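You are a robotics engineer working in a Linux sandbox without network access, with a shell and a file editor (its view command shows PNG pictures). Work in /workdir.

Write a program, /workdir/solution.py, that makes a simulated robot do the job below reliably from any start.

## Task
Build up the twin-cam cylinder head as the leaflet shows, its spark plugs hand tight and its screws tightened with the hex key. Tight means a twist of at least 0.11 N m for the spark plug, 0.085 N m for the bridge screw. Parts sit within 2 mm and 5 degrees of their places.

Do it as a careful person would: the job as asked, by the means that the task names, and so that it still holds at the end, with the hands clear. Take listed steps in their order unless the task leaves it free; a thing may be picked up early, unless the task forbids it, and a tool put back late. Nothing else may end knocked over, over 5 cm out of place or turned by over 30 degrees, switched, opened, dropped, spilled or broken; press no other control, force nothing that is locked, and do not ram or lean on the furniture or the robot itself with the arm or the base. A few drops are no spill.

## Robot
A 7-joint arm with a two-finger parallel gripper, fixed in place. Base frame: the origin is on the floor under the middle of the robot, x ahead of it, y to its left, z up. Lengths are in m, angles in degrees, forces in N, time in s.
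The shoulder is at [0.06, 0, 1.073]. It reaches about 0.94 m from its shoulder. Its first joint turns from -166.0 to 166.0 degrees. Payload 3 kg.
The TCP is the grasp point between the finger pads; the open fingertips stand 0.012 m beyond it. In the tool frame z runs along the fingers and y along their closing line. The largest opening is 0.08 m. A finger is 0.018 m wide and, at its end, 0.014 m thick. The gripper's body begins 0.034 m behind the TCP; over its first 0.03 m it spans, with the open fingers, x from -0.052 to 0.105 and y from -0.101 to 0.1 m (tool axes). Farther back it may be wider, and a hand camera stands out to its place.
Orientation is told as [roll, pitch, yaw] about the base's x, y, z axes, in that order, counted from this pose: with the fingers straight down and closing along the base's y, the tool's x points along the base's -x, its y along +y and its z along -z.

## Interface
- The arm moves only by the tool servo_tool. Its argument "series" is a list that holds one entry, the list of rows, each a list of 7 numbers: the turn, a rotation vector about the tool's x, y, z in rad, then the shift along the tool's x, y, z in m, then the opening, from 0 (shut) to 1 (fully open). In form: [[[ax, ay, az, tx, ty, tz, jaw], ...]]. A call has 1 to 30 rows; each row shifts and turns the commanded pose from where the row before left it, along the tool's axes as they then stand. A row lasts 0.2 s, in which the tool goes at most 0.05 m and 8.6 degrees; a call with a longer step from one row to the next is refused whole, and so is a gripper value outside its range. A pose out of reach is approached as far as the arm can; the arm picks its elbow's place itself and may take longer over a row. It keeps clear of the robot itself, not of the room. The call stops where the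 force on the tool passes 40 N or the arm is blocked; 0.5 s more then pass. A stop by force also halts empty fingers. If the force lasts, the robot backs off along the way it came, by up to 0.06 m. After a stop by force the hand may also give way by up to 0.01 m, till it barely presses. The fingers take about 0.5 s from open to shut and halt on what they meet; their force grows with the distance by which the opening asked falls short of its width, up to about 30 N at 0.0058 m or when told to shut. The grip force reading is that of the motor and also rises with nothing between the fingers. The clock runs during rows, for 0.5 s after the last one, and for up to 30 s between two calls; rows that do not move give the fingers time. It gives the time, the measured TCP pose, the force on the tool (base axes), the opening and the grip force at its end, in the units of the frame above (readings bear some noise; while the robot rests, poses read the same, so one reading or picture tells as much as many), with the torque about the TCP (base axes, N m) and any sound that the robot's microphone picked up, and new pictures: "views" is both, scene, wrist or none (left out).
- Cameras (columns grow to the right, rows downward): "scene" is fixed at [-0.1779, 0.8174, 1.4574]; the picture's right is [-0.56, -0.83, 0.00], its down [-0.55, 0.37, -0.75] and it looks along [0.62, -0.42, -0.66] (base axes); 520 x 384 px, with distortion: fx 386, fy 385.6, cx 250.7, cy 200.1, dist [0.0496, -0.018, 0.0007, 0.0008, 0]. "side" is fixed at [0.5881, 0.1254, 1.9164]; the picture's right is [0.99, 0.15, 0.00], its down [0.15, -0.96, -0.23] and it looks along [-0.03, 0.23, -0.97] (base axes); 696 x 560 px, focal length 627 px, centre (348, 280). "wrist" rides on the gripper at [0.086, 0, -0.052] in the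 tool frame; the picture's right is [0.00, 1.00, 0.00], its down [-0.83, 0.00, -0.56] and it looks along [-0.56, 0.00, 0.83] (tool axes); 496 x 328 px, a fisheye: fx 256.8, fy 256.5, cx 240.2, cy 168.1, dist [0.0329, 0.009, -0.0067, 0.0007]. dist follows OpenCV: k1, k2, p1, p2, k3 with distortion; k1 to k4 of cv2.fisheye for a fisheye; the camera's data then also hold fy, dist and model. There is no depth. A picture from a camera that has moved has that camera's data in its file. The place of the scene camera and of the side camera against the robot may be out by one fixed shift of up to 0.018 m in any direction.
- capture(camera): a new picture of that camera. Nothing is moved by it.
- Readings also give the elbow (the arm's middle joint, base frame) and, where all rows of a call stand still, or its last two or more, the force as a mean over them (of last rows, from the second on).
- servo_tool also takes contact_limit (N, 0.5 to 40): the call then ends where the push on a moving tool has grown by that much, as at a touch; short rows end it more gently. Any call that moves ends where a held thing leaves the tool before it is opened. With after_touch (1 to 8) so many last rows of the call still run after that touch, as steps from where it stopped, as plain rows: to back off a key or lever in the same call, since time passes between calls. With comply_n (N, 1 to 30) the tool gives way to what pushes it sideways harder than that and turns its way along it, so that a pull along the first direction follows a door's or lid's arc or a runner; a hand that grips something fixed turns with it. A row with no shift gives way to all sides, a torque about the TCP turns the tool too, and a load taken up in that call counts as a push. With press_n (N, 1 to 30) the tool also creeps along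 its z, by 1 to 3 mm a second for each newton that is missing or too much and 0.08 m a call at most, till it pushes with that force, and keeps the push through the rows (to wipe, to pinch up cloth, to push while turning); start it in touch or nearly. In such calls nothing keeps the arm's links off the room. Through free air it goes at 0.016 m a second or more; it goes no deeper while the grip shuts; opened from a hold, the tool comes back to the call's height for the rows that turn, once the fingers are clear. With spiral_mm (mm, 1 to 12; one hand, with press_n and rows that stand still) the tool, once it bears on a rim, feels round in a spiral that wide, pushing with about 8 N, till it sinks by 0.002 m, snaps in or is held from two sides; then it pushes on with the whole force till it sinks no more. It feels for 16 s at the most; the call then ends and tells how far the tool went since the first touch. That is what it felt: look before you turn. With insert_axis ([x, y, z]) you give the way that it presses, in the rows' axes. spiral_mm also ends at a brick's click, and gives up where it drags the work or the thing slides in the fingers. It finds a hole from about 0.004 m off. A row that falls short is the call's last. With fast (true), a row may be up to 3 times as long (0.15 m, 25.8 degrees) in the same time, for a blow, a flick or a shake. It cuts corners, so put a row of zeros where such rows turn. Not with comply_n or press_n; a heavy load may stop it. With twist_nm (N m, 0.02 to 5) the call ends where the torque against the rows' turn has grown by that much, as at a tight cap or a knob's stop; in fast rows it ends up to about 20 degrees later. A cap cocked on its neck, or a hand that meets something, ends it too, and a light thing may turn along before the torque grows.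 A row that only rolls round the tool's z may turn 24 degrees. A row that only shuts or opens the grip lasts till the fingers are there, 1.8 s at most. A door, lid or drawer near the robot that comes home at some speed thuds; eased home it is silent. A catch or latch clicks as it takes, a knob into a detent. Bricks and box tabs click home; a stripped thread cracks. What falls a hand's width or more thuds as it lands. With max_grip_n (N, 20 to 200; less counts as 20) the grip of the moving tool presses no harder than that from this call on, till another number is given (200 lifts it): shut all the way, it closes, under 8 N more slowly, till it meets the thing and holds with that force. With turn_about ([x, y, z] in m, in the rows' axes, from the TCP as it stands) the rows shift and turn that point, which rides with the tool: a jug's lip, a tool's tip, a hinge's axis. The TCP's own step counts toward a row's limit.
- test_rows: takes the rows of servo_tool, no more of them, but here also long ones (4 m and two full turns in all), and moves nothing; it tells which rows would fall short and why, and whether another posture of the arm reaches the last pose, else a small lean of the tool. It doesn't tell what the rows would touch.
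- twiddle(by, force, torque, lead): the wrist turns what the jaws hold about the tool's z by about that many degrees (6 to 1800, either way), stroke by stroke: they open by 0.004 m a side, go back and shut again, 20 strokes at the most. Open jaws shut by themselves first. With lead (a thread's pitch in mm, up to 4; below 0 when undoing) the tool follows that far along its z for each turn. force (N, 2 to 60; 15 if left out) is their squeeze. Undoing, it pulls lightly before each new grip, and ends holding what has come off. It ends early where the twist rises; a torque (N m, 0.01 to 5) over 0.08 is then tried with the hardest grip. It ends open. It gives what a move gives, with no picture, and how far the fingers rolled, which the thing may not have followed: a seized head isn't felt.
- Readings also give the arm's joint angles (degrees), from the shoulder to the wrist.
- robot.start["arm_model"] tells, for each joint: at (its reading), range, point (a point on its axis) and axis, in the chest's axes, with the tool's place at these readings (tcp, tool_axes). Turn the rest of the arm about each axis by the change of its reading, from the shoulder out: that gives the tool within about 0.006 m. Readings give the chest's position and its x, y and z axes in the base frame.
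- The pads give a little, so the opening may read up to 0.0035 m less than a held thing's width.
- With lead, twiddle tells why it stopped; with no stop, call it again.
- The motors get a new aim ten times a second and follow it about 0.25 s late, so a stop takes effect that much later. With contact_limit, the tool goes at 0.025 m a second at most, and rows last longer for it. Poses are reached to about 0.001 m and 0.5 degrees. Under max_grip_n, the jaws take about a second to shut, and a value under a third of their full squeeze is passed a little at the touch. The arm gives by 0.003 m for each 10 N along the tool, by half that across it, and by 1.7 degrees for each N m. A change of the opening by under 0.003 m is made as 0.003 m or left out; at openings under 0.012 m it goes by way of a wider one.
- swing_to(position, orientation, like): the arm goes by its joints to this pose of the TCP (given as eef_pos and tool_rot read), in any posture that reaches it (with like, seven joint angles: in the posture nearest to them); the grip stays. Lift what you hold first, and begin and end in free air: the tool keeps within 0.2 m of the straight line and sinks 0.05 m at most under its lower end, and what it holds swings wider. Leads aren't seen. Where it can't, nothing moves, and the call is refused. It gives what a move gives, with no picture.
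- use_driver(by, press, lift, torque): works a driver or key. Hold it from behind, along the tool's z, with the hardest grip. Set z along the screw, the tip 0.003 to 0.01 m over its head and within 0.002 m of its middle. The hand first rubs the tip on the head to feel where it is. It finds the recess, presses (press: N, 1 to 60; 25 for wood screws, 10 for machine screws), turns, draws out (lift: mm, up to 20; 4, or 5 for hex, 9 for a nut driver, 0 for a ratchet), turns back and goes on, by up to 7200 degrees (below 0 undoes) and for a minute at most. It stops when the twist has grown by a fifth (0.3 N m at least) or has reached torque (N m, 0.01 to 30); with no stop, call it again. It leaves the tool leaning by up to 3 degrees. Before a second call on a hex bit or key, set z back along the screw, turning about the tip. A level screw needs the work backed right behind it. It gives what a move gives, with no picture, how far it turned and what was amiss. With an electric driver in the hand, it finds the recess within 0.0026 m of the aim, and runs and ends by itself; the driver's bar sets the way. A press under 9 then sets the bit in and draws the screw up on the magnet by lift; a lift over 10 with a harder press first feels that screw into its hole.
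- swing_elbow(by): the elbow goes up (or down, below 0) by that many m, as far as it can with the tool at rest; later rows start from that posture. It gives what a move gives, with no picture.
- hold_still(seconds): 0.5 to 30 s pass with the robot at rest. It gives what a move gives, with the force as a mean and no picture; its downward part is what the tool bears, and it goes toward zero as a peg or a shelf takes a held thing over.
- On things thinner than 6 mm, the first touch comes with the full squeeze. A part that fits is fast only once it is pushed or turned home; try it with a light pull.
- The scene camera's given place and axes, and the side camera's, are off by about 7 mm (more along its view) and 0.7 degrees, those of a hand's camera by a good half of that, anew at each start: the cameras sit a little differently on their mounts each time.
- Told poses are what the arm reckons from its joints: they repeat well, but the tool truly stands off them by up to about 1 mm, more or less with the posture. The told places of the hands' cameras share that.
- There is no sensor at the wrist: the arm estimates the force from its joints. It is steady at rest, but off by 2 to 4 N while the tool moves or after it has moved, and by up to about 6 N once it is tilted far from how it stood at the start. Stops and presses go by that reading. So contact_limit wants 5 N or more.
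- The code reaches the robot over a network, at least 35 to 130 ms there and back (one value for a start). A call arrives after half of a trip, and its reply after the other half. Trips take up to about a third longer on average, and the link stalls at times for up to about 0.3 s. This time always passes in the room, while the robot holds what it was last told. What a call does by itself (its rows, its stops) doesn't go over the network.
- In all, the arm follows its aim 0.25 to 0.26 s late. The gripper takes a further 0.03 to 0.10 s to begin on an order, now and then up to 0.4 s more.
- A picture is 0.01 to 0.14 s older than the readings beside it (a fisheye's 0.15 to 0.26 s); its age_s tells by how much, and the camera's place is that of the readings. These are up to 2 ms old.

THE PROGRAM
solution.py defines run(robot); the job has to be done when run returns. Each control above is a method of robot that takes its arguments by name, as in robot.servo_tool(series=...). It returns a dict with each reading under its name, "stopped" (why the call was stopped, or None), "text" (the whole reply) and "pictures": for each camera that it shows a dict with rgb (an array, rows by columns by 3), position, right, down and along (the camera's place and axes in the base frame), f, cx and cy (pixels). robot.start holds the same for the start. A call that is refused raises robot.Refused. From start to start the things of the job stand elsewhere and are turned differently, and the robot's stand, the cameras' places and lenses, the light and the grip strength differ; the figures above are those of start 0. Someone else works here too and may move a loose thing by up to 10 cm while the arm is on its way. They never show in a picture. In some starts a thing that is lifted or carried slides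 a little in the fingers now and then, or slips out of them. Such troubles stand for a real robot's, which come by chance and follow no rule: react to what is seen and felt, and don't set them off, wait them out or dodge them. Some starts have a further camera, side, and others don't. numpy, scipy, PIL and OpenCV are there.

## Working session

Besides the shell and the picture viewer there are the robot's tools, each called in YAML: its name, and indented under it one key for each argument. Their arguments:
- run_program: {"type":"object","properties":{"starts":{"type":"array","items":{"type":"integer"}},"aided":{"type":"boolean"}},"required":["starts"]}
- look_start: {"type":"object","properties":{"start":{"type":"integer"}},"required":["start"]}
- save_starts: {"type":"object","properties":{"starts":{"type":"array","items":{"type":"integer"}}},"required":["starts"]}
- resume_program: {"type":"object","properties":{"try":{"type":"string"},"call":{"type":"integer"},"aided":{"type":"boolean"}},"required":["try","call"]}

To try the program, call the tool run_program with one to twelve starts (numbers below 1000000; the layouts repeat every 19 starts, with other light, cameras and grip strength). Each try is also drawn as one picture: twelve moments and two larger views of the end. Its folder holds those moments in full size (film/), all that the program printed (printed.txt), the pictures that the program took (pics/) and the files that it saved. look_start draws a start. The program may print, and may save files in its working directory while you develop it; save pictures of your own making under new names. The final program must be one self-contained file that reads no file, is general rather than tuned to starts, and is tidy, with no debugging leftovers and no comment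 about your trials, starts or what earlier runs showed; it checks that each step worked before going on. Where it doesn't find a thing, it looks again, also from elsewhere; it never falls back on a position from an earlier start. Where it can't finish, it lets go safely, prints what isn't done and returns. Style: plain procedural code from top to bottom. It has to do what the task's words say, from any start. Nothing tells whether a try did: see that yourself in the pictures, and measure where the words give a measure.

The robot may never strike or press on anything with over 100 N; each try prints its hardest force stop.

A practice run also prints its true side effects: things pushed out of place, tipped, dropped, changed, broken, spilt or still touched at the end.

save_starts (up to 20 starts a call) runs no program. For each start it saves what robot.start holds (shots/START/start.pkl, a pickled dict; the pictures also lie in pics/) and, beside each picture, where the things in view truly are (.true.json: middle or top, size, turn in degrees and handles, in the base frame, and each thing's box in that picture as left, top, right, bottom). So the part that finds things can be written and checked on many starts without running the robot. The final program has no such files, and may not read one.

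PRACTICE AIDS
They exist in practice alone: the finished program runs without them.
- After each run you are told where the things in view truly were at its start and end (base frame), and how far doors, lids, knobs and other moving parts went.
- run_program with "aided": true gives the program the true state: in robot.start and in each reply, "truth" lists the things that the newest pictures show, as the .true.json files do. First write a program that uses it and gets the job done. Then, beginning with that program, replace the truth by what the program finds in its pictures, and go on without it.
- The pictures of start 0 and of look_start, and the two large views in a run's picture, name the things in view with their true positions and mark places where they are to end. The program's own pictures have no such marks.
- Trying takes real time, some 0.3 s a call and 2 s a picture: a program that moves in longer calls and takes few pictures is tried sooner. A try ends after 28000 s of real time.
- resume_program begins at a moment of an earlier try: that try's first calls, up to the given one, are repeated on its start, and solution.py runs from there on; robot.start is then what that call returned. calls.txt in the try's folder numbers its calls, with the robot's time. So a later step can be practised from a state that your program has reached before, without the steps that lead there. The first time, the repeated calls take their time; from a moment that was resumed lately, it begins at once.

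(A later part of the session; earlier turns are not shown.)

```bash
cd /workdir; W=230 dev/lg 035_start209 0 700 'refit\|forget\|best_pick\|look_round\|recover'; sed -n 1,26p runs/035_start209/all.txt | cut -c1-330
```

```text
 543 0 rake screw ..
 543 0 plan_stroke -> {gain=0.04819 thing=screw<99.3 114.7 -79.4|0.99 0.07 0.10> tools=[<113.8 91.1 18.9|-0.17 0.30 -0.94> <155.4 67.1 18.9|-0.17 0.30 -0.94>] step=<-120.3 -779.7 -821.6|0 0 1>} 
 546 1564 gauge -> 0.0001643 cam546 held-nominal [ 0.7 0.2 -1. ]
 546 1564 plan_stroke -> {gain=0.04825 thing=screw<99.3 114.7 -79.4|0.99 0.07 0.10> tools=[<113.8 92.1 18.1|-0.17 0.28 -0.94> <155.4 68.1 18.1|-0.17 0.28 -0.94>] step=<-120.3 -779.7 -821.6|0 0 1>} 
 548 1581 lower -> 0.0009447 <113.5 91.1 19.0|-0.17 0.27 -0.95> off [-0.9 -0.4 0.9]
 550 1584 find_again screw<128.3 95.1 -79.4|0.99 0.07 0.10>
 556 1603 FOUND screw<100.4 110.7 -79.5|0.97 0.21 0.10> TRUE-me [-1.2 0.4 0.3] tilt 84 me 84.0
 556 1603 plan_stroke -> {gain=0.1285 thing=screw<100.4 110.7 -79.5|0.97 0.21 0.10> tools=[<89.9 95.6 22.0|0.06 0.18 -0.98> <136.2 83.1 22.0|0.06 0.18 -0.98>] step=<-117.0 -770.9 -821.6|0 0 1>} 
 560 1625 lower -> 0.03317 <87.8 90.5 55.2|0.05 0.18 -0.98> off [-5. -2.1 33.2]
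 561 1626 find_again screw<100.4 110.7 -79.5|0.97 0.21 0.10>
 567 1639 FOUND screw<100.2 110.6 -79.4|0.97 0.21 0.10> TRUE-me [-1. 0.4 0.2] tilt 84 me 84.0
 567 1639 plan_stroke -> {gain=0.1164 thing=screw<100.2 110.6 -79.4|0.97 0.21 0.10> tools=[<90.9 96.2 22.3|0.03 0.16 -0.99> <137.3 83.8 22.3|0.03 0.16 -0.99>] step=<-117.0 -770.9 -821.6|0 0 1>} 
 572 1662 * swing_to <84.0 66.9 258.2|0.03 0.16 -0.99> 
 575 1666 lower -> 0.03276 <89.7 91.3 55.0|0.04 0.16 -0.99> off [-4.4 -2.6 32.8]
 576 1667 find_again screw<100.2 110.6 -79.4|0.97 0.21 0.10>
 583 1688 FOUND screw<100.4 110.7 -79.4|0.97 0.21 0.10> TRUE-me [-1.2 0.3 0.2] tilt 84 me 84.0
 583 1688 plan_stroke -> {gain=0.1032 thing=screw<100.4 110.7 -79.4|0.97 0.21 0.10> tools=[<92.2 99.8 22.1|0.06 0.18 -0.98> <132.0 76.8 22.1|0.06 0.18 -0.98>] step=<-121.3 -776.0 -821.6|0 0 1>} 
 586 1712 lower -> 0.001597 <92.3 100.1 23.7|0.05 0.18 -0.98> off [0.3 0.1 1.6]
 588 1714 find_again screw<128.5 94.8 -79.4|0.97 0.21 0.10>
 594 1729 FOUND screw<100.4 110.6 -79.4|0.97 0.21 0.10> TRUE-me [-1.2 0.4 0.2] tilt 84 me 84.0
 594 1729 plan_stroke -> {gain=0.1014 thing=screw<100.4 110.6 -79.4|0.97 0.21 0.10> tools=[<116.4 89.0 18.1|-0.17 0.28 -0.94> <156.2 66.0 18.1|-0.17 0.28 -0.94>] step=<-119.9 -777.7 -821.6|0 0 1>} 
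 596 1748 lower -> 0.0005741 <115.1 88.2 18.7|-0.17 0.28 -0.95> off [-1.5 0.3 0.6]
 598 1750 find_again screw<129.8 93.0 -79.4|0.97 0.21 0.10>
 604 1769 FOUND screw<101.0 110.7 -79.3|0.97 0.20 0.10> TRUE-me [-1.8 0.5 0.1] tilt 84 me 84.0
 604 1769 plan_stroke -> {gain=0.0846 thing=screw<101.0 110.7 -79.3|0.97 0.20 0.10> tools=[<91.0 100.6 22.2|0.06 0.18 -0.98> <132.6 76.6 22.2|0.06 0.18 -0.98>] step=<-121.2 -776.2 -821.6|0 0 1>} 
 607 1793 lower -> 0.0004849 <91.3 100.4 22.7|0.06 0.18 -0.98> off [ 0. -0.3 0.5]
 609 1795 find_again screw<129.0 94.5 -79.3|0.97 0.20 0.10>
 615 1812 FOUND screw<100.2 110.7 -79.4|0.97 0.21 0.10> TRUE-me [-1. 0.4 0.2] tilt 84 me 84.0
 615 1812 plan_stroke -> {gain=0.08771 thing=screw<100.2 110.7 -79.4|0.97 0.21 0.10> tools=[<90.9 96.3 22.3|0.03 0.16 -0.99> <137.3 83.9 22.3|0.03 0.16 -0.99>] step=<-117.0 -771.0 -821.6|0 0 1>} 
 618 1830 lower -> 0.03275 <89.5 91.2 55.0|0.03 0.16 -0.99> off [-4.6 -2.6 32.7]
 619 1830 find_again screw<100.2 110.7 -79.4|0.97 0.21 0.10>
 626 1851 FOUND screw<100.2 110.7 -79.4|0.97 0.21 0.10> TRUE-me [-1. 0.4 0.2] tilt 84 me 84.0
 626 1851 PRINT Stopped: enough
 626 1851 PRINT Not done: screw, 1 not fitted and 3 not known to be tight
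 626 1851 PRINT Not done: the key is not known to be back in its stand
 626 1851 PRINT end t=1851 cpu=118
544 servo_tool 1560.7 <85.8 28.8 220.7|0.03 0.14 -0.99> rot [ 2.7 -7.6 11.9] F [ 0.4  2.6 -2. ] T [-0.22, -0.03, -0.06] open 16.9 g 43.8 J [ 52  44 -35  67  26  68   7] {} 30 
545 servo_tool 1563.3 <55.7 -0.2 262.7|0.00 0.00 -1.00> rot [  0.1  -0.1 -45.1] F [-1.   0.7 -1.5] T [-0.01, -0.11, -0.03] open 16.9 g 44.5 J [ 58  44 -44  62  29  84  65] {} 10 
546 servo_tool 1564.3 <55.5 -0.1 262.5|0.00 0.00 -1.00> rot [  0.1  -0.1 -45.1] F [-1.   1.  -1.4] T [-0.01, -0.12, 0.0] open 16.9 g 44.4 J [ 58  44 -44  62  29  84  65] {'views': 'wrist'} 2 
547 servo_tool 1578.3 <120.2 83.3 46.5|-0.17 0.29 -0.94> rot [ 10.5 -16.6  43.3] F [ 2.3 -1.9 -1.5] T [0.17, 0.27, 0.09] open 16.9 g 44.2 J [ 36  65 -18  51  37  56 -34] {} 18 
548 servo_tool 1581.3 <113.5 91.1 19.0|-0.17 0.27 -0.95> rot [ 10.2 -15.9  43.4] F [ 1.3  1.9 -3.6] T [-0.28, -0.13, 0.19] open 16.9 g 44.3 J [ 35  71 -18  44  36  57 -32] {'contact_limit': 6} 12 
549 servo_tool 1583.1 <120.3 88.2 19.2|-0.17 0.27 -0.95> rot [ 10.2 -15.8  43.4] F [ 2.  -0.1 -1. ] T [-0.05, 0.06, 0.11] open 16.9 g 44.2 J [ 34  71 -17  44  36  57 -32] {'contact_limit': 8} 24 stopped in row 6: force changed by as much as was asked; the commanded pose now lies on the row's line, as far along as the tool got
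550 servo_tool 1584.0 <125.6 78.4 46.5|-0.17 0.28 -0.94> rot [ 10.2 -16.3  43.6] F [ 0.5  0.1 -3.8] T [-0.07, -0.05, 0.15] open 16.9 g 43.9 J [ 35  64 -18  52  36  56 -34] {} 1 
551 servo_tool 1590.2 <206.3 71.4 61.4|0.10 0.32 -0.94> rot [  -0.3   19.8 -152.4] F [ 0.5 -0.9 -1.5] T [0.02, -0.12, 0.08] open 16.9 g 45.0 J [  23   62    0   56    3   43 -186] {} 27 
552 servo_tool 1591.2 <206.3 71.5 61.6|0.10 0.32 -0.94> rot [  -0.3   19.8 -152.5] F [ 0.6 -0.9 -1.2] T [0.01, -0.11, 0.1] open 16.9 g 44.2 J [  23   62    0   56    3   43 -186] {'views': 'wrist'} 2 
553 servo_tool 1595.1 <165.8 18.8 56.1|0.00 -0.00 -1.00> rot [  0.1   0.1 118.1] F [ 0.3  1.3 -0.4] T [-0.15, -0.01, -0.15] open 16.9 g 44.3 J [ 33  60 -16  55  15  67 -99] {} 16 
554 servo_tool 1596.1 <165.8 18.8 56.0|0.00 -0.00 -1.00> rot [  0.    0.1 118.1] F [ 0.2  1.3 -0.4] T [-0.15, -0.02, -0.14] open 16.9 g 43.4 J [ 33  60 -16  55  15  67 -99] {'views': 'wrist'} 2 
555 servo_tool 1602.2 <106.9 124.0 70.2|0.10 0.32 -0.94> rot [ 19.9  -0.1 -62.2] F [ 0.6  1.5 -3.2] T [-0.19, -0.18, 0.26] open 16.9 g 44.3 J [ 43  74 -34  37  36  55  84] {} 27 
556 servo_tool 1603.1 <106.9 124.0 70.1|0.10 0.32 -0.94> rot [ 19.9  -0.1 -62.1] F [ 0.5  1.5 -3.1] T [-0.19, -0.17, 0.26] open 16.9 g 43.8 J [ 43  74 -34  37  36  55  84] {'views': 'wrist'} 2 
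557 servo_tool 1620.2 <102.2 93.2 82.4|0.06 0.20 -0.98> rot [-11.8   2.  127.4] F [-0.4  1.  -3. ] T [-0.22, -0.06, 0.04] open 16.9 g 43.7 J [  39   65  -18   46   18   59 -102] {} 30 
558 servo_tool 1622.6 <88.3 91.0 55.5|0.05 0.19 -0.98> rot [ -5.6   9.7 178.8] F [1.7 0.1 5.1] T [-0.18, 0.33, 0.1] open 16.9 g 44.0 J [  36   64   -8   49    8   56 -151] {} 9 
559 servo_tool 1623.7 <88.0 90.4 55.2|0.05 0.18 -0.98> rot [ -5.3   9.5 179. ] F [-0.2  2.1 -0.3] T [-0.38, 0.05, 0.06] open 16.9 g 44.1 J [  36   64   -8   49    8   56 -151] {'contact_limit': 6} 13 stopped in row 3: force changed by as much as was asked; the commanded pose now lies on the row's line, as far along as the tool g
560 servo_tool 1624.8 <87.8 90.5 55.2|0.05 0.18 -0.98> rot [ -5.3   9.5 179. ] F [-1.4  2.8  0. ] T [-0.52, -0.12, -0.04] open 16.9 g 43.9 J [  36   64   -8   49    8   56 -150] {'contact_limit': 6} 13 stopped in row 3: force changed by as much as was asked; the commanded pose now lies on the row's line, as far along as the tool
561 servo_tool 1625.6 <86.2 84.9 82.4|0.06 0.18 -0.98> rot [ -4.9   9.5 179.1] F [ 1.4 -1.3 -1.4] T [-0.07, 0.08, 0.11] open 16.9 g 43.6 J [  36   60   -8   53    7   57 -150] {} 1 
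562 servo_tool 1627.8 <179.2 90.9 65.2|0.09 0.33 -0.94> rot [   0.1   20.  -150. ] F [ 0.6 -0.2 -2.2] T [-0.05, -0.24, -0.05] open 16.9 g 44.0 J [  26   64   -1   50    4   46 -186] {} 7 
563 servo_tool 1628.8 <178.7 91.0 65.2|0.09 0.33 -0.94> rot [   0.1   20.  -150.1] F [ 0.7  0.7 -2.5] T [-0.12, -0.22, -0.09] open 16.9 g 44.6 J [  26   64   -1   50    4   46 -186] {'views': 'wrist'} 2 
564 servo_tool 1632.8 <178.8 28.1 112.3|-0.00 0.00 -1.00> rot [ -0.1  -0.1 120. ] F [-0.3  2.4 -3.1] T [-0.37, -0.05, -0.06] open 16.9 g 44.3 J [ 29  62 -12  41  11  77 -99] {} 16 
565 servo_tool 1633.8 <178.6 28.3 112.2|-0.00 0.00 -1.00> rot [ -0.1  -0.1 120. ] F [-0.8  2.3 -2.6] T [-0.38, -0.09, 0.02] open 16.9 g 43.6 J [ 29  62 -12  41  11  77 -99] {'views': 'wrist'} 2 
566 servo_tool 1637.9 <169.2 54.6 56.4|0.15 0.56 -0.82> rot [   0.    35.1 -150. ] F [ 2.4 -1.6 -3.8] T [0.28, -0.06, 0.37] open 16.9 g 43.8 J [  22   51    4   83    3   11 -189] {} 17 
567 servo_tool 1638.8 <169.2 54.5 56.2|0.15 0.56 -0.82> rot [  -0.1   35.1 -150.1] F [ 2.5 -1.7 -3.8] T [0.29, -0.07, 0.37] open 16.9 g 43.6 J [  22   51    4   83    3   11 -189] {'views': 'wrist'} 2 
568 servo_tool 1656.5 <91.6 91.7 87.7|0.03 0.16 -0.99> rot [ 4.5 -8.6  5.3] F [-0.3  0.2 -1.2] T [-0.16, -0.1, -0.07] open 16.9 g 43.8 J [ 44  68 -33  41  33  66  16] {} 30 
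569 servo_tool 1657.7 <88.8 91.3 56.3|0.04 0.16 -0.99> rot [ 4.9 -7.8 -0.5] F [0.3 1.3 4.3] T [-0.17, 0.12, 0.04] open 16.9 g 43.7 J [ 44  71 -32  41  33  64  22] {} 2 
```

```bash
cd /workdir; grep -h 'contact_limit' runs/035_start209/all.txt | sed 's/J \[/J[/; s/force changed.*//; s/  */ /g' | cut -c1-260; echo; grep -h "contact_limit': 8" runs/032_start95/all.txt runs/032_start101/all.txt runs/033_start98/all.txt | awk '{split($4,a,"<"); if (1) print}' | grep 'open 1[5-7]' | sed 's/force changed.*//; s/  */ /g; s/servo_tool//; s/rot \[[^]]*\]//; s/T \[[^]]*\]//' | cut -c1-200
```

```text
548 servo_tool 1581.3 <113.5 91.1 19.0|-0.17 0.27 -0.95> rot [ 10.2 -15.9 43.4] F [ 1.3 1.9 -3.6] T [-0.28, -0.13, 0.19] open 16.9 g 44.3 J[ 35 71 -18 44 36 57 -32] {'contact_limit': 6} 12 
549 servo_tool 1583.1 <120.3 88.2 19.2|-0.17 0.27 -0.95> rot [ 10.2 -15.8 43.4] F [ 2. -0.1 -1. ] T [-0.05, 0.06, 0.11] open 16.9 g 44.2 J[ 34 71 -17 44 36 57 -32] {'contact_limit': 8} 24 stopped in row 6: 
559 servo_tool 1623.7 <88.0 90.4 55.2|0.05 0.18 -0.98> rot [ -5.3 9.5 179. ] F [-0.2 2.1 -0.3] T [-0.38, 0.05, 0.06] open 16.9 g 44.1 J[ 36 64 -8 49 8 56 -151] {'contact_limit': 6} 13 stopped in row 3: 
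560 servo_tool 1624.8 <87.8 90.5 55.2|0.05 0.18 -0.98> rot [ -5.3 9.5 179. ] F [-1.4 2.8 0. ] T [-0.52, -0.12, -0.04] open 16.9 g 43.9 J[ 36 64 -8 49 8 56 -150] {'contact_limit': 6} 13 stopped in row 3: 
574 servo_tool 1665.1 <89.9 92.2 55.0|0.04 0.16 -0.99> rot [ 5. -8.1 -0.7] F [ 2. 0.3 -0.5] T [-0.05, 0.04, 0.03] open 16.9 g 44.3 J[31 67 0 43 0 60 32] {'contact_limit': 6} 13 stopped in row 2: 
575 servo_tool 1666.3 <89.7 91.3 55.0|0.04 0.16 -0.99> rot [ 5. -8.1 -0.7] F [ 1.6 0.3 -0.9] T [-0.01, 0.07, 0.01] open 16.9 g 44.0 J[31 67 0 44 0 60 32] {'contact_limit': 6} 13 stopped in row 3: 
586 servo_tool 1711.8 <92.3 100.1 23.7|0.05 0.18 -0.98> rot [ -5.1 9.5 179.5] F [-1.2 0.4 -3.8] T [-0.34, -0.23, 0.09] open 16.9 g 43.9 J[ 24 77 24 33 -26 62 -143] {'contact_limit': 6} 12 
587 servo_tool 1713.1 <93.3 99.1 22.9|0.05 0.18 -0.98> rot [ -5.3 9.5 179.2] F [-1.9 -0.3 -3.5] T [-0.22, -0.26, 0.12] open 16.9 g 43.6 J[ 23 76 24 35 -26 61 -142] {'contact_limit': 8} 24 stopped in row 4: 
596 servo_tool 1748.3 <115.1 88.2 18.7|-0.17 0.28 -0.95> rot [ 10.5 -16. 43.1] F [ 3.8 1.9 -0.8] T [-0.16, 0.19, 0.01] open 16.9 g 43.9 J[ 20 69 15 48 2 52 -22] {'contact_limit': 6} 12 stopped in row 12: 
597 servo_tool 1749.5 <116.5 88.2 18.8|-0.17 0.28 -0.94> rot [ 10.4 -16.1 43.1] F [ 2.8 2.1 -3.4] T [-0.23, 0.03, -0.06] open 16.9 g 44.1 J[ 20 69 15 48 2 52 -22] {'contact_limit': 8} 24 stopped in row 3: 
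607 servo_tool 1793.1 <91.3 100.4 22.7|0.06 0.18 -0.98> rot [ -5. 9.6 179.3] F [ 2.5 1.5 -3. ] T [-0.2, 0.16, 0.03] open 16.9 g 44.3 J[ 24 76 22 34 -24 62 -142] {'contact_limit': 6} 12 
608 servo_tool 1794.6 <93.4 99.3 22.0|0.06 0.18 -0.98> rot [ -5. 9.6 179.3] F [-0.5 1.7 -2.8] T [-0.2, 0.01, 0.02] open 16.9 g 43.9 J[ 24 76 22 34 -24 61 -142] {'contact_limit': 8} 24 stopped in row 5: 
617 servo_tool 1828.3 <90.0 91.4 55.0|0.02 0.16 -0.99> rot [ 5.6 -7.4 -1.1] F [-0.4 0.4 -1.1] T [-0.38, -0.1, -0.01] open 16.9 g 44.0 J[32 67 -1 43 2 61 31] {'contact_limit': 6} 13 stopped in row 3: 
618 servo_tool 1829.5 <89.5 91.2 55.0|0.03 0.16 -0.99> rot [ 5.1 -7.6 -1. ] F [-0.1 2. -2.7] T [-0.34, -0.18, 0.08] open 16.9 g 43.5 J[32 67 -2 42 2 61 31] {'contact_limit': 6} 13 stopped in row 3: 

526  1459.8 <89.1 108.6 16.7|0.30 0.19 -0.94>  F [-0.5 4.8 -1.4]  open 17.0 g 28.1 J [ 33 74 4 37 -23 56 -152] {'contact_limit': 8} 19 
537  1499.0 <154.5 55.7 -2.9|-0.35 0.57 -0.74>  F [-0.9 1.1 -2.9]  open 16.5 g 28.2 J [23 61 -1 68 60 40 24] {'contact_limit': 8} 21 
549  1548.7 <163.5 61.5 -2.4|-0.32 0.59 -0.74>  F [-2.6 0. -2.7]  open 17.0 g 28.2 J [ -3 70 39 70 5 27 -192] {'contact_limit': 8} 18 
559  1583.1 <167.8 60.2 8.8|-0.26 0.43 -0.87>  F [-0.2 0.5 -2.1]  open 16.5 g 27.9 J [27 63 -8 60 45 46 11] {'contact_limit': 8} 26 
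570  1623.1 <131.4 74.2 21.2|0.05 0.16 -0.99>  F [ 0.4 0.7 -0.2]  open 17.0 g 28.6 J [ 41 71 -28 46 30 59 -9] {'contact_limit': 8} 21 stopped in row 8: 
580  1667.0 <169.0 26.5 17.5|-0.16 0.30 -0.94>  F [ 0.2 0.6 -0.6]  open 17.0 g 28.1 J [ 35 58 -18 69 42 48 -43] {'contact_limit': 8} 20 
590  1709.4 <191.0 27.9 20.9|-0.07 0.15 -0.99>  F [-1.2 1.2 -0.5]  open 17.0 g 28.2 J [ 34 64 -23 56 32 58 -62] {'contact_limit': 8} 19 
556  1609.5 <60.0 -88.0 32.1|0.01 -0.00 -1.00>  F [ 0.7 -2.3 -1.5]  open 17.0 g 28.3 J [ 2 17 45 140 -26 30 -40] {'contact_limit': 8} 26 stopped in row 8: 
660  2055.4 <59.8 -86.0 32.7|0.02 0.00 -1.00>  F [-1.9 -0.1 0. ]  open 17.0 g 28.1 J [ 10 15 36 140 -21 29 -42] {'contact_limit': 8} 7 stopped in row 6: 
670  2102.2 <108.6 -114.2 30.6|0.01 0.16 -0.99>  F [ 0.5 -2.4 -1.5]  open 17.0 g 27.8 J [ -9 13 46 150 -35 14 22] {'contact_limit': 8} 26 
681  2136.8 <141.5 -115.2 16.9|-0.49 0.00 -0.87>  F [ 2.3 -2.1 -0.2]  open 17.0 g 27.9 J [-48 55 71 139 -40 41 -82] {'contact_limit': 8} 21 
663  2070.3 <144.2 -6.9 22.1|-0.16 0.04 -0.99>  F [ 1.3 -2.6 2.8]  open 17.0 g 25.4 J [ -7 30 -8 113 21 40 -109] {'contact_limit': 8} 3 
673  2108.3 <141.0 5.3 22.0|-0.13 -0.10 -0.99>  F [ 1.8 -3. 2.5]  open 17.0 g 24.5 J [ -22 34 8 105 2 49 -139] {'contact_limit': 8} 4 
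683  2154.1 <151.4 16.3 21.7|-0.16 -0.10 -0.98>  F [-1.6 1.1 4.7]  open 17.0 g 24.6 J [ -1 37 -17 100 22 54 28] {'contact_limit': 8} 25 
694  2201.2 <152.8 56.2 21.9|-0.16 -0.10 -0.98>  F [-0.5 0.1 2. ]  open 17.0 g 25.1 J [ 10 47 -32 88 34 62 23] {'contact_limit': 8} 26 
704  2246.4 <143.1 65.1 22.1|-0.17 0.03 -0.99>  F [-0.5 0.1 3.8]  open 17.0 g 24.9 J [ -6 40 -9 95 21 48 -106] {'contact_limit': 8} 21 
714  2287.9 <177.7 90.4 18.1|-0.28 -0.19 -0.94>  F [0.6 0.2 1.1]  open 17.0 g 25.1 J [ -18 57 1 63 12 76 -146] {'contact_limit': 8} 25 
```

```bash
cd /workdir; ls; ls dev src; wc -l src/*; diff -r src /tmp/src_034 && echo same
```

```text
__pycache__
dev
pics
runs
shots
solution.py
src
start0
dev:
Z.pkl
base.py
data.py
debug.py
det
det.py
e1.py
e10.py
e11.py
e12.py
e13.py
e14.py
e15.py
e2.py
e3.py
e4.py
e5.py
e6.py
e7.py
e8.py
e9.py
ed.py
exp_key.py
fake.py
fing.py
lg
lib.py
m1.py
meas.py
mk.py
mo.py
mont.py
motion0.py
n1.py
n2.py
near.py
none.py
ortho.py
pl.py
pv.py
r.py
rec.py
room0.pkl
room2.pkl
room4.pkl
room8.pkl
show.py
t1.py
t10.py
t11.py
t12.py
t13.py
t14.py
t15.py
t16.py
t17.py
t18.py
t19.py
t2.py
t20.py
t21.py
t22.py
t23.py
t24.py
t3.py
t30.py
t31.py
t32.py
t33.py
t34.py
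t35.py
t36.py
t37.py
t4.py
t40.py
t41.py
t42.py
t43.py
t44.py
t45.py
t46.py
t47.py
t48.py
t49.py
t5.py
t50.py
t51.py
t52.py
t53.py
t54.py
t55.py
t56.py
t57.py
t58.py
t59.py
t6.py
t60.py
t61.py
t62.py
t63.py
t64.py
t65.py
t66.py
t67.py
t68.py
t69.py
t7.py
t70.py
t71.py
t72.py
t73.py
t74.py
t75.py
t76.py
t77.py
t78.py
t79.py
t8.py
t80.py
t81.py
t82.py
t83.py
t84.py
t85.py
t86.py
t87.py
t88.py
t89.py
t9.py
t90.py
t91.py
t92.py
t93.py
t94.py
t95.py
t96.py
t97.py
t98.py
t99.py
tri.py
truth.py
v0.py
v1.py
v2.py
wrap.py

src:
10_geometry.py
20_arm.py
30_edges.py
35_shapes.py
40_head.py
45_find_head.py
50_survey.py
60_plan.py
65_move.py
70_handle.py
75_drag.py
80_job.py
   155 src/10_geometry.py
   144 src/20_arm.py
   100 src/30_edges.py
   185 src/35_shapes.py
   136 src/40_head.py
    56 src/45_find_head.py
   305 src/50_survey.py
   292 src/60_plan.py
   133 src/65_move.py
   348 src/70_handle.py
   215 src/75_drag.py
   295 src/80_job.py
  2364 total
same
```

```bash
cd /workdir; cat src/70_handle*
```

```text
# ---------------------------------------------------------------- taking and putting

# Things that hold the key or a camshaft: where that then stands in their frames, and how deep it has gone in.
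HOSTS = {'stand': ([(0, 0, 0.112)], 0.030), 'block': ([(-0.095, 0, 0.111), (-0.035, 0, 0.111)], 0.011),
         'rack': ([(0, -0.04, 0.036), (0, 0.04, 0.036)], 0.011)}
EMPTY = 0.001       # fingers that shut further than this hold nothing


def hosts(kind):
    return of_kind('rack') if kind in CAMS else of_kind('block') + of_kind('stand') if kind == 'key' else []


def has_slipped():
    return arm['load'] is not None and arm['opening'] < max(arm['width'] - 0.003, EMPTY)


def check_grip():
    if has_slipped():
        raise Trouble('the %s has slipped out of the fingers' % arm['load']['kind'])


def way_out(tool, way=Z):
    """The way along which open fingers come and go; a rolled hand keeps square to their closing line."""
    roll = tool[2, 1]
    return way if abs(roll) < 0.08 else (Z - roll * tool[:3, 1]) / (1 - roll ** 2)


def stand_off(tools, way):
    """The poses from which open fingers come in along a way to these poses of the tool."""
    terrain, points = relief(0.004), np.vstack([fingers(0.08), PALM])
    lifts = np.full(len(tools), 0.045)
    for _ in range(20):
        poses = np.array([shift(lift * way_out(tool, way)) @ tool for lift, tool in zip(lifts, tools)])
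        lifts += 0.005 * (headroom(terrain, poses, points) < 0.008)
    return poses


def approach(thing, tool, opening, way=Z):
    """Look at a thing from above and bring the fingers down to it. Gives False if it is not just where it was."""
    kind, before, above = thing['kind'], thing['pose'], stand_off([tool], way)[0] @ inverse(tool)
    arm['aim'], way = tool, way_out(tool, way)
    travel(above @ tool)
    if not thing['fitted'] and refit([look()], thing, reaches=(10, 6, 4, 2)) < 0.45:
        arm['failed'].append(tool)
        thing['pose'] = before
        find_again(thing)
        return False
    off, askew = apart(before, thing['pose'])
    if off > 0.002 or askew > 4:
        return False
    tool = thing['pose'] @ inverse(before) @ tool
    make_room(tool)
    set_jaws(opening)
    move(shift(-0.006 * way) @ above @ tool)
    if lower(tool) > 0.003:
        arm['blocked'].append(tool)
        move(above @ tool, step=0.015)
        look_round(tool[:3, 3])
        raise Trouble('the fingers met something on the way to the %s' % kind)
    return True


def grasp(thing, number):
    """Shut the fingers on a thing. They centre it and set it square, but do not shift it along the pads."""
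    grip = GRIPS[thing['kind']][number]
    nominal = inverse(grip['pose'])
    seen = min(inverse(arm['pose']) @ likenesses(thing['kind'], thing['pose']),
               key=lambda pose: np.abs(pose - nominal).sum())
    error = seen @ grip['pose']
    set_jaws(0)
    if arm['opening'] < EMPTY or not (grip['use'] > FIT or abs(arm['opening'] + 0.0008 - grip['width']) < 0.002):
        set_jaws(grip['opening'])
        rise(0.04, way_out(arm['pose']))
        find_again(thing)
        raise Trouble('the fingers did not get hold of the %s' % thing['kind'])
    held = shift(error[0, 3], 0, error[2, 3]) @ turn(Y, np.degrees(error[0, 2])) @ nominal
    arm.update(load=thing, grip=grip, number=number, held=held, width=arm['opening'])


def seeming_shift(cam, points, a, b):
    """How far apart, in m across the line of sight, these points of a thing are in two poses."""
    sights = [apply(pose, points) - cam['pose'][:3, 3] for pose in (a, b)]
    return (np.radians(angle(*sights)) * np.linalg.norm(sights[0], axis=1)).mean()


def gauge(cam):
    """See how the load sits in the fingers, in which it may have slid or turned. Tells how far it has moved there."""
    cam, thing = mount_camera(dict(cam)), arm['load']
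    pose = cam['tool'] @ arm['held']
    outline = outline_among(thing, pose)
    marks = outline(apply(inverse(pose), cam['pose'][:3, 3]))
    slides = np.mgrid[-3:10.1:0.8, -9:9.1:1.5, -10:10.1:1].reshape(3, -1).T
    poses = np.array([shift(0, 0, -down / 1000) @ cam['tool'] @ shift(along / 1000, 0, 0) @ turn(Y, tilt) @ arm['held']
                      for down, along, tilt in slides])
    strength = edge_strength(cam, marks, poses)
    crosswise, far = abs(marks[:, 3:6] @ arm['held'][1, :3]) > 0.7, apply(arm['held'], marks[:, :3])[:, 2] > 0.06
    scores = sum(strength[:, group].mean(1) for group in (crosswise & far, crosswise & ~far, ~crosswise) if group.any())
    best = poses[np.argmax(scores / (scores.max() + 1e-6) - np.abs(slides) @ [0.006, 0.01, 0.008])]
    seen, share = fit_pose([cam], outline, best, (0.001, 0.0003, 0.001, 0.5, 1, 0.5), (4, 2.5, 2), cam['tool'])
    moved = seeming_shift(cam, corners_of(thing['kind']), pose, seen)
    if share > 0.4 and (moved > 0.003 or thing['kind'] == 'key'):
        arm['held'] = inverse(cam['tool']) @ seen
        return moved
    return 0.0


def gauge_key(tool):
    """See how the key sits in the fingers, near a pose of the tool, where the bare bench lies behind its tip."""
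    steps = sorted(grid(0.24, 0.24, 0.02).reshape(-1, 3), key=np.linalg.norm)
    poses = np.array([shift(step) @ tool for step in steps])
    tip, terrain = apply(arm['held'], TIP), relief(0.02)
    sight = tip - room['mount'][:3, 3]
    behind = tip + np.linspace(0, (room['bench'] - apply(tool, tip)[2]) / (tool[2, :3] @ sight), 30)[:, None] * sight
    good = (headroom(terrain, poses, behind) > -0.001) & (headroom(terrain, poses, hand_points()) > 0.005)
    good &= inward(poses[:, :3, 3] + tool[:3, :3] @ behind[-1]) > 0
    good[good] = solve_joints(poses[good])[1]
    travel(poses[good.argmax()])
    gauge(look())


def let_go():
    """Open the fingers a little, and draw them off."""
    thing = arm['load']
    thing['pose'] = upright(thing['kind'], arm['pose'] @ arm['held'])
    arm['load'] = None
    set_jaws(max(arm['grip']['opening'], arm['opening'] + 2 * PLAY))
    rise(0.04, way_out(arm['pose']))


def aimed(tool):
    """A tool pose that was planned for the grip as it should be, set right for the grip as it is."""
    return tool @ inverse(arm['grip']['pose']) @ inverse(arm['held'])


def set_down(tool):
    """Put the load down on the bench, and see how it has come to lie."""
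    thing, arm['aim'] = arm['load'], tool
    travel(shift(0, 0, 0.03) @ tool)
    make_room(tool)
    lower(shift(0, 0, 0.0005) @ tool)
    let_go()
    find_again(thing)


def insert(tool, depth, host=None):
    """Lower the load into a hole or a bearing, which guides it over a last stretch of this depth, and let go of it."""
    kind, arm['aim'] = arm['load']['kind'], tool
    hover = shift(0, 0, depth + (0.045 if kind in CAMS else 0.028))
    if kind == 'key':
        gauge_key(hover @ tool)
    travel(hover @ aimed(tool))
    cam = look()
    if host:
        before = host['pose']
        if refit([cam], host) < 0.4:
            find_again(host)
            raise Trouble('the %s is not where it was' % host['kind'])
        tool = host['pose'] @ inverse(before) @ tool
    if kind in RODS + ('bridge',) and gauge(cam):
        raise Trouble('the %s has slid in the fingers' % kind)
    goal = aimed(tool)
    make_room(goal)
    settle(shift(0, 0, depth + 0.006) @ goal)
    if lower(goal) > 0.002:
        push_down(10, **{} if kind in CAMS else dict(spiral_mm=4))
    check_grip()
    if arm['pose'][2, 3] > goal[2, 3] + depth - 0.003:
        rise(depth + 0.02)
        raise Trouble('the %s does not go into its place' % kind)
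    let_go()


def stow(tool):
    """Put the key into its stand or the block, or a camshaft into the rack, whichever the tool's pose is meant for."""
    thing = arm['load']
    kind, place = thing['kind'], (tool @ inverse(arm['grip']['pose']))[:2, 3]
    host = min(hosts(kind), key=lambda host: np.linalg.norm(host['pose'][:2, 3] - place) / size_of(host['kind']))
    insert(tool, HOSTS[host['kind']][1], host)
    if locate(pictures_of(middle_of(kind, thing['pose']), 0.22, 3), thing) < 0.45:
        find_again(thing)
        raise Trouble('the %s has not stayed in the %s' % (kind, host['kind']))


# ---------------------------------------------------------------- choosing grips and stopovers

SPOTS = grid(0.65, 0.35, 0.005) - DECK * Z      # places on the bench, in the head's frame


def inward(points):
    """How far points lie inside the part of the bench over which things were found spread."""
    spots = apply(inverse(room['head']), points)[..., :2]
    return np.minimum(spots - room['spread'].min(0), room['spread'].max(0) - spots).min(-1)


def gaps(thing, height):
    """For each spot, how far it is to any other thing that is higher than this."""
    level, to_map = relief(0, thing)
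    cells = tuple((apply(to_map @ room['head'], SPOTS)[..., :2] * 1000).astype(int).transpose(2, 0, 1))
    return cv2.distanceTransform(np.uint8(level <= height), cv2.DIST_L2, 3)[cells] / 1000


def worth(thing):
    """How well each spot suits a thing that is to be taken from there: clear of others, and in easy reach."""
    places, half = apply(room['head'], SPOTS), size_of(thing['kind']) / 2
    return (np.minimum(gaps(thing, 0.001) / (half + 0.05), 1) + np.minimum(gaps(thing, 0.06) / (half + 0.15), 1)
            + np.minimum(inward(places) / (half + 0.04), 1) - ((radius(places) - 0.6) / 0.3) ** 2)


def safe_rests(thing):
    """The ways in which a thing may be left on the bench. A camshaft would roll away."""
    kind, fallen = thing['kind'], thing['pose'][2, 2] < 0.5
    rests = STOCK[kind][1]
    if kind in CAMS or kind == 'key':
        return rests[1:] if kind == 'key' and fallen else []
    if kind == 'bridge' and fallen:
        return [*SIDES[:3], ON_END]
    return rests if kind in TAPPETS else rests[:1]


def stopovers(thing):
    """Poses in which a thing can be left on the way, to be taken anew."""
    kind, rests, poses = thing['kind'], safe_rests(thing), []
    if hosts(kind):
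        turns = ([turn(Z, yaw) @ turn(X, roll) for yaw in (0, 180) for roll in range(0, 360, 18)] if kind in CAMS
                 else [turn(Z, yaw) for yaw in range(0, 180, 15)])
        held = np.array([host['pose'] @ shift(spot) @ way
                         for host in hosts(kind) for spot in HOSTS[host['kind']][0] for way in turns])
        poses += list(held[headroom(relief(0, thing), held, surface_of(kind)) > (-0.004 if kind in CAMS else -0.04)])
    if rests:
        value, terrain, points = worth(thing), relief(0.012, thing), apply(rests[0], surface_of(kind)) * [1, 1, 0]
        for _ in range(2 if kind in TAPPETS else 4):
            spot = SPOTS[np.unravel_index(value.argmax(), value.shape)]
            value[np.linalg.norm(SPOTS - spot, axis=2) < 0.12] = -np.inf
            for yaw in range(0, 360, 90 if kind in TAPPETS else 30):
                place = room['head'] @ shift(spot) @ turn(Z, yaw)
                if inward(apply(place, points)).min() > 0 and headroom(terrain, place[None], points)[0] > -0.001:
                    poses += [place @ rest for rest in rests]
    return poses


def by_stopovers(thing, to_go):
    """For each grip, the cost of reaching the goal by way of stopovers, and the tool's pose at the first of them."""
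    kind, maps, tables = thing['kind'], surroundings(thing), []
    for pose in stopovers(thing):
        costs, tools = grip_costs(kind, pose, (FIT, CARRY), maps)
        tables.append((costs, costs, tools))
        for tilt in (-22, 22) if kind in TAPPETS else ():       # let go of aslant, a tappet settles by itself
            aslant = shift(0, 0, 0.0047) @ pose @ shift(0, 0, 0.012) @ turn(Y, tilt) @ shift(0, 0, -0.012)
            tables.append((costs + 4, *grip_costs(kind, aslant, (CARRY,), maps)))
    if not tables:
        raise Trouble('there is no room to put the %s down' % kind)
    takes, puts, tools = (np.array(part) for part in zip(*tables))
    onward = to_go
    for _ in range(5):
        total = puts + 5 + (takes + onward).min(1, keepdims=True)
        onward = np.minimum(to_go, total.min(0))
    return total.min(0), tools[total.argmin(0), np.arange(len(to_go))]


def stop_over(tool):
    kind = arm['load']['kind']
    if kind in CAMS or kind == 'key' and (tool @ inverse(arm['grip']['pose']))[2, 2] > 0.5:
        stow(tool)
    else:
        set_down(tool)


def put_aside(to_go=None):
    """Leave the load at a stopover, which suits what is to follow if that is known."""
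    thing = arm['load']
    costs, tools = by_stopovers(thing, np.zeros(len(GRIPS[thing['kind']])) if to_go is None else to_go)
    if np.isinf(costs[arm['number']]):
        raise Trouble('there is no room to put the %s down' % thing['kind'])
    stop_over(tools[arm['number']])


def outward(thing):
    """The slope on which the hand leans away from the nearest side of the head."""
    x, y, _ = apply(inverse(room['head']), middle_of(thing['kind'], thing['pose']))
    return (0.8 * np.sign(x), 0) if abs(x) - 0.02 > abs(y) else (0, 0.8 * np.sign(y))


def best_pick(candidates, to_go):
    """The cheapest way to take one of these things, given what each grip costs from there on."""
    best = dict(cost=np.inf)
    for aslant in (False, True):
        for thing in candidates:
            slope = outward(thing) if aslant else (0, 0)
            way, maps = room['head'][:3, :3] @ (*slope, 1), surroundings(thing, slope)
            costs, tools = grip_costs(thing['kind'], thing['pose'], (FIT, CARRY), maps, np.isfinite(to_go))
            some = np.flatnonzero(np.isfinite(costs))
            if aslant and len(some):
                costs[some[~solve_joints(stand_off(tools[some], way))[1]]] = np.inf
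            n = np.argmin(costs + to_go)
            if costs[n] + to_go[n] < best['cost']:
                best = dict(cost=costs[n] + to_go[n], thing=thing, number=n, tool=tools[n], way=way)
        if np.isfinite(best['cost']):
            break
    return best


def pick_up(plan):
    thing = plan['thing']
    if not approach(thing, plan['tool'], GRIPS[thing['kind']][plan['number']]['opening'], plan['way']):
        return False
    grasp(thing, plan['number'])
    rise(0.045 if thing['kind'] == 'key' else 0.025, plan['way'])
    check_grip()
    return True


def on_head(thing):
    x, y, z = apply(inverse(room['head']), middle_of(thing['kind'], thing['pose']))
    return abs(x) < 0.13 and abs(y) < 0.1 and z > -0.01


def fetch(kind, goal, uses=(FIT,), wanted=True):
    """Get a loose thing into a grip that suits a goal, with stopovers if need be. Gives the tool's pose there."""
    for _ in range(20):
        if arm['load'] and arm['load']['kind'] != kind:
            put_aside()
        strays = [thing for thing in loose(kind) if on_head(thing)][:1]
        to_go, ends = grip_costs(kind, goal, uses, surroundings(strays[0] if strays else None), wanted)
        if np.isinf(to_go.min()):
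            raise Trouble('the hand does not get to the place of the %s' % kind)
        if arm['load']:
            if np.isfinite(to_go[arm['number']]):
                return ends[arm['number']]
            put_aside(to_go)
            continue
        candidates = strays or loose(kind)
        plan = best_pick([thing for thing in candidates
                          if kind in CAMS or not strays and (kind not in RODS or lies_flat(thing))], to_go)
        if plan['cost'] >= to_go.min() + 7:
            via, stops = by_stopovers(candidates[0], to_go)
            detour = best_pick(candidates, via)
            if detour['cost'] < plan['cost']:
                if pick_up(detour):
                    stop_over(stops[detour['number']])
                continue
            if np.isinf(plan['cost']):
                dislodge(candidates, np.minimum(via, to_go) - to_go.min())
                continue
        if pick_up(plan):
            return ends[plan['number']]
    raise Trouble('no %s could be taken' % kind)
```

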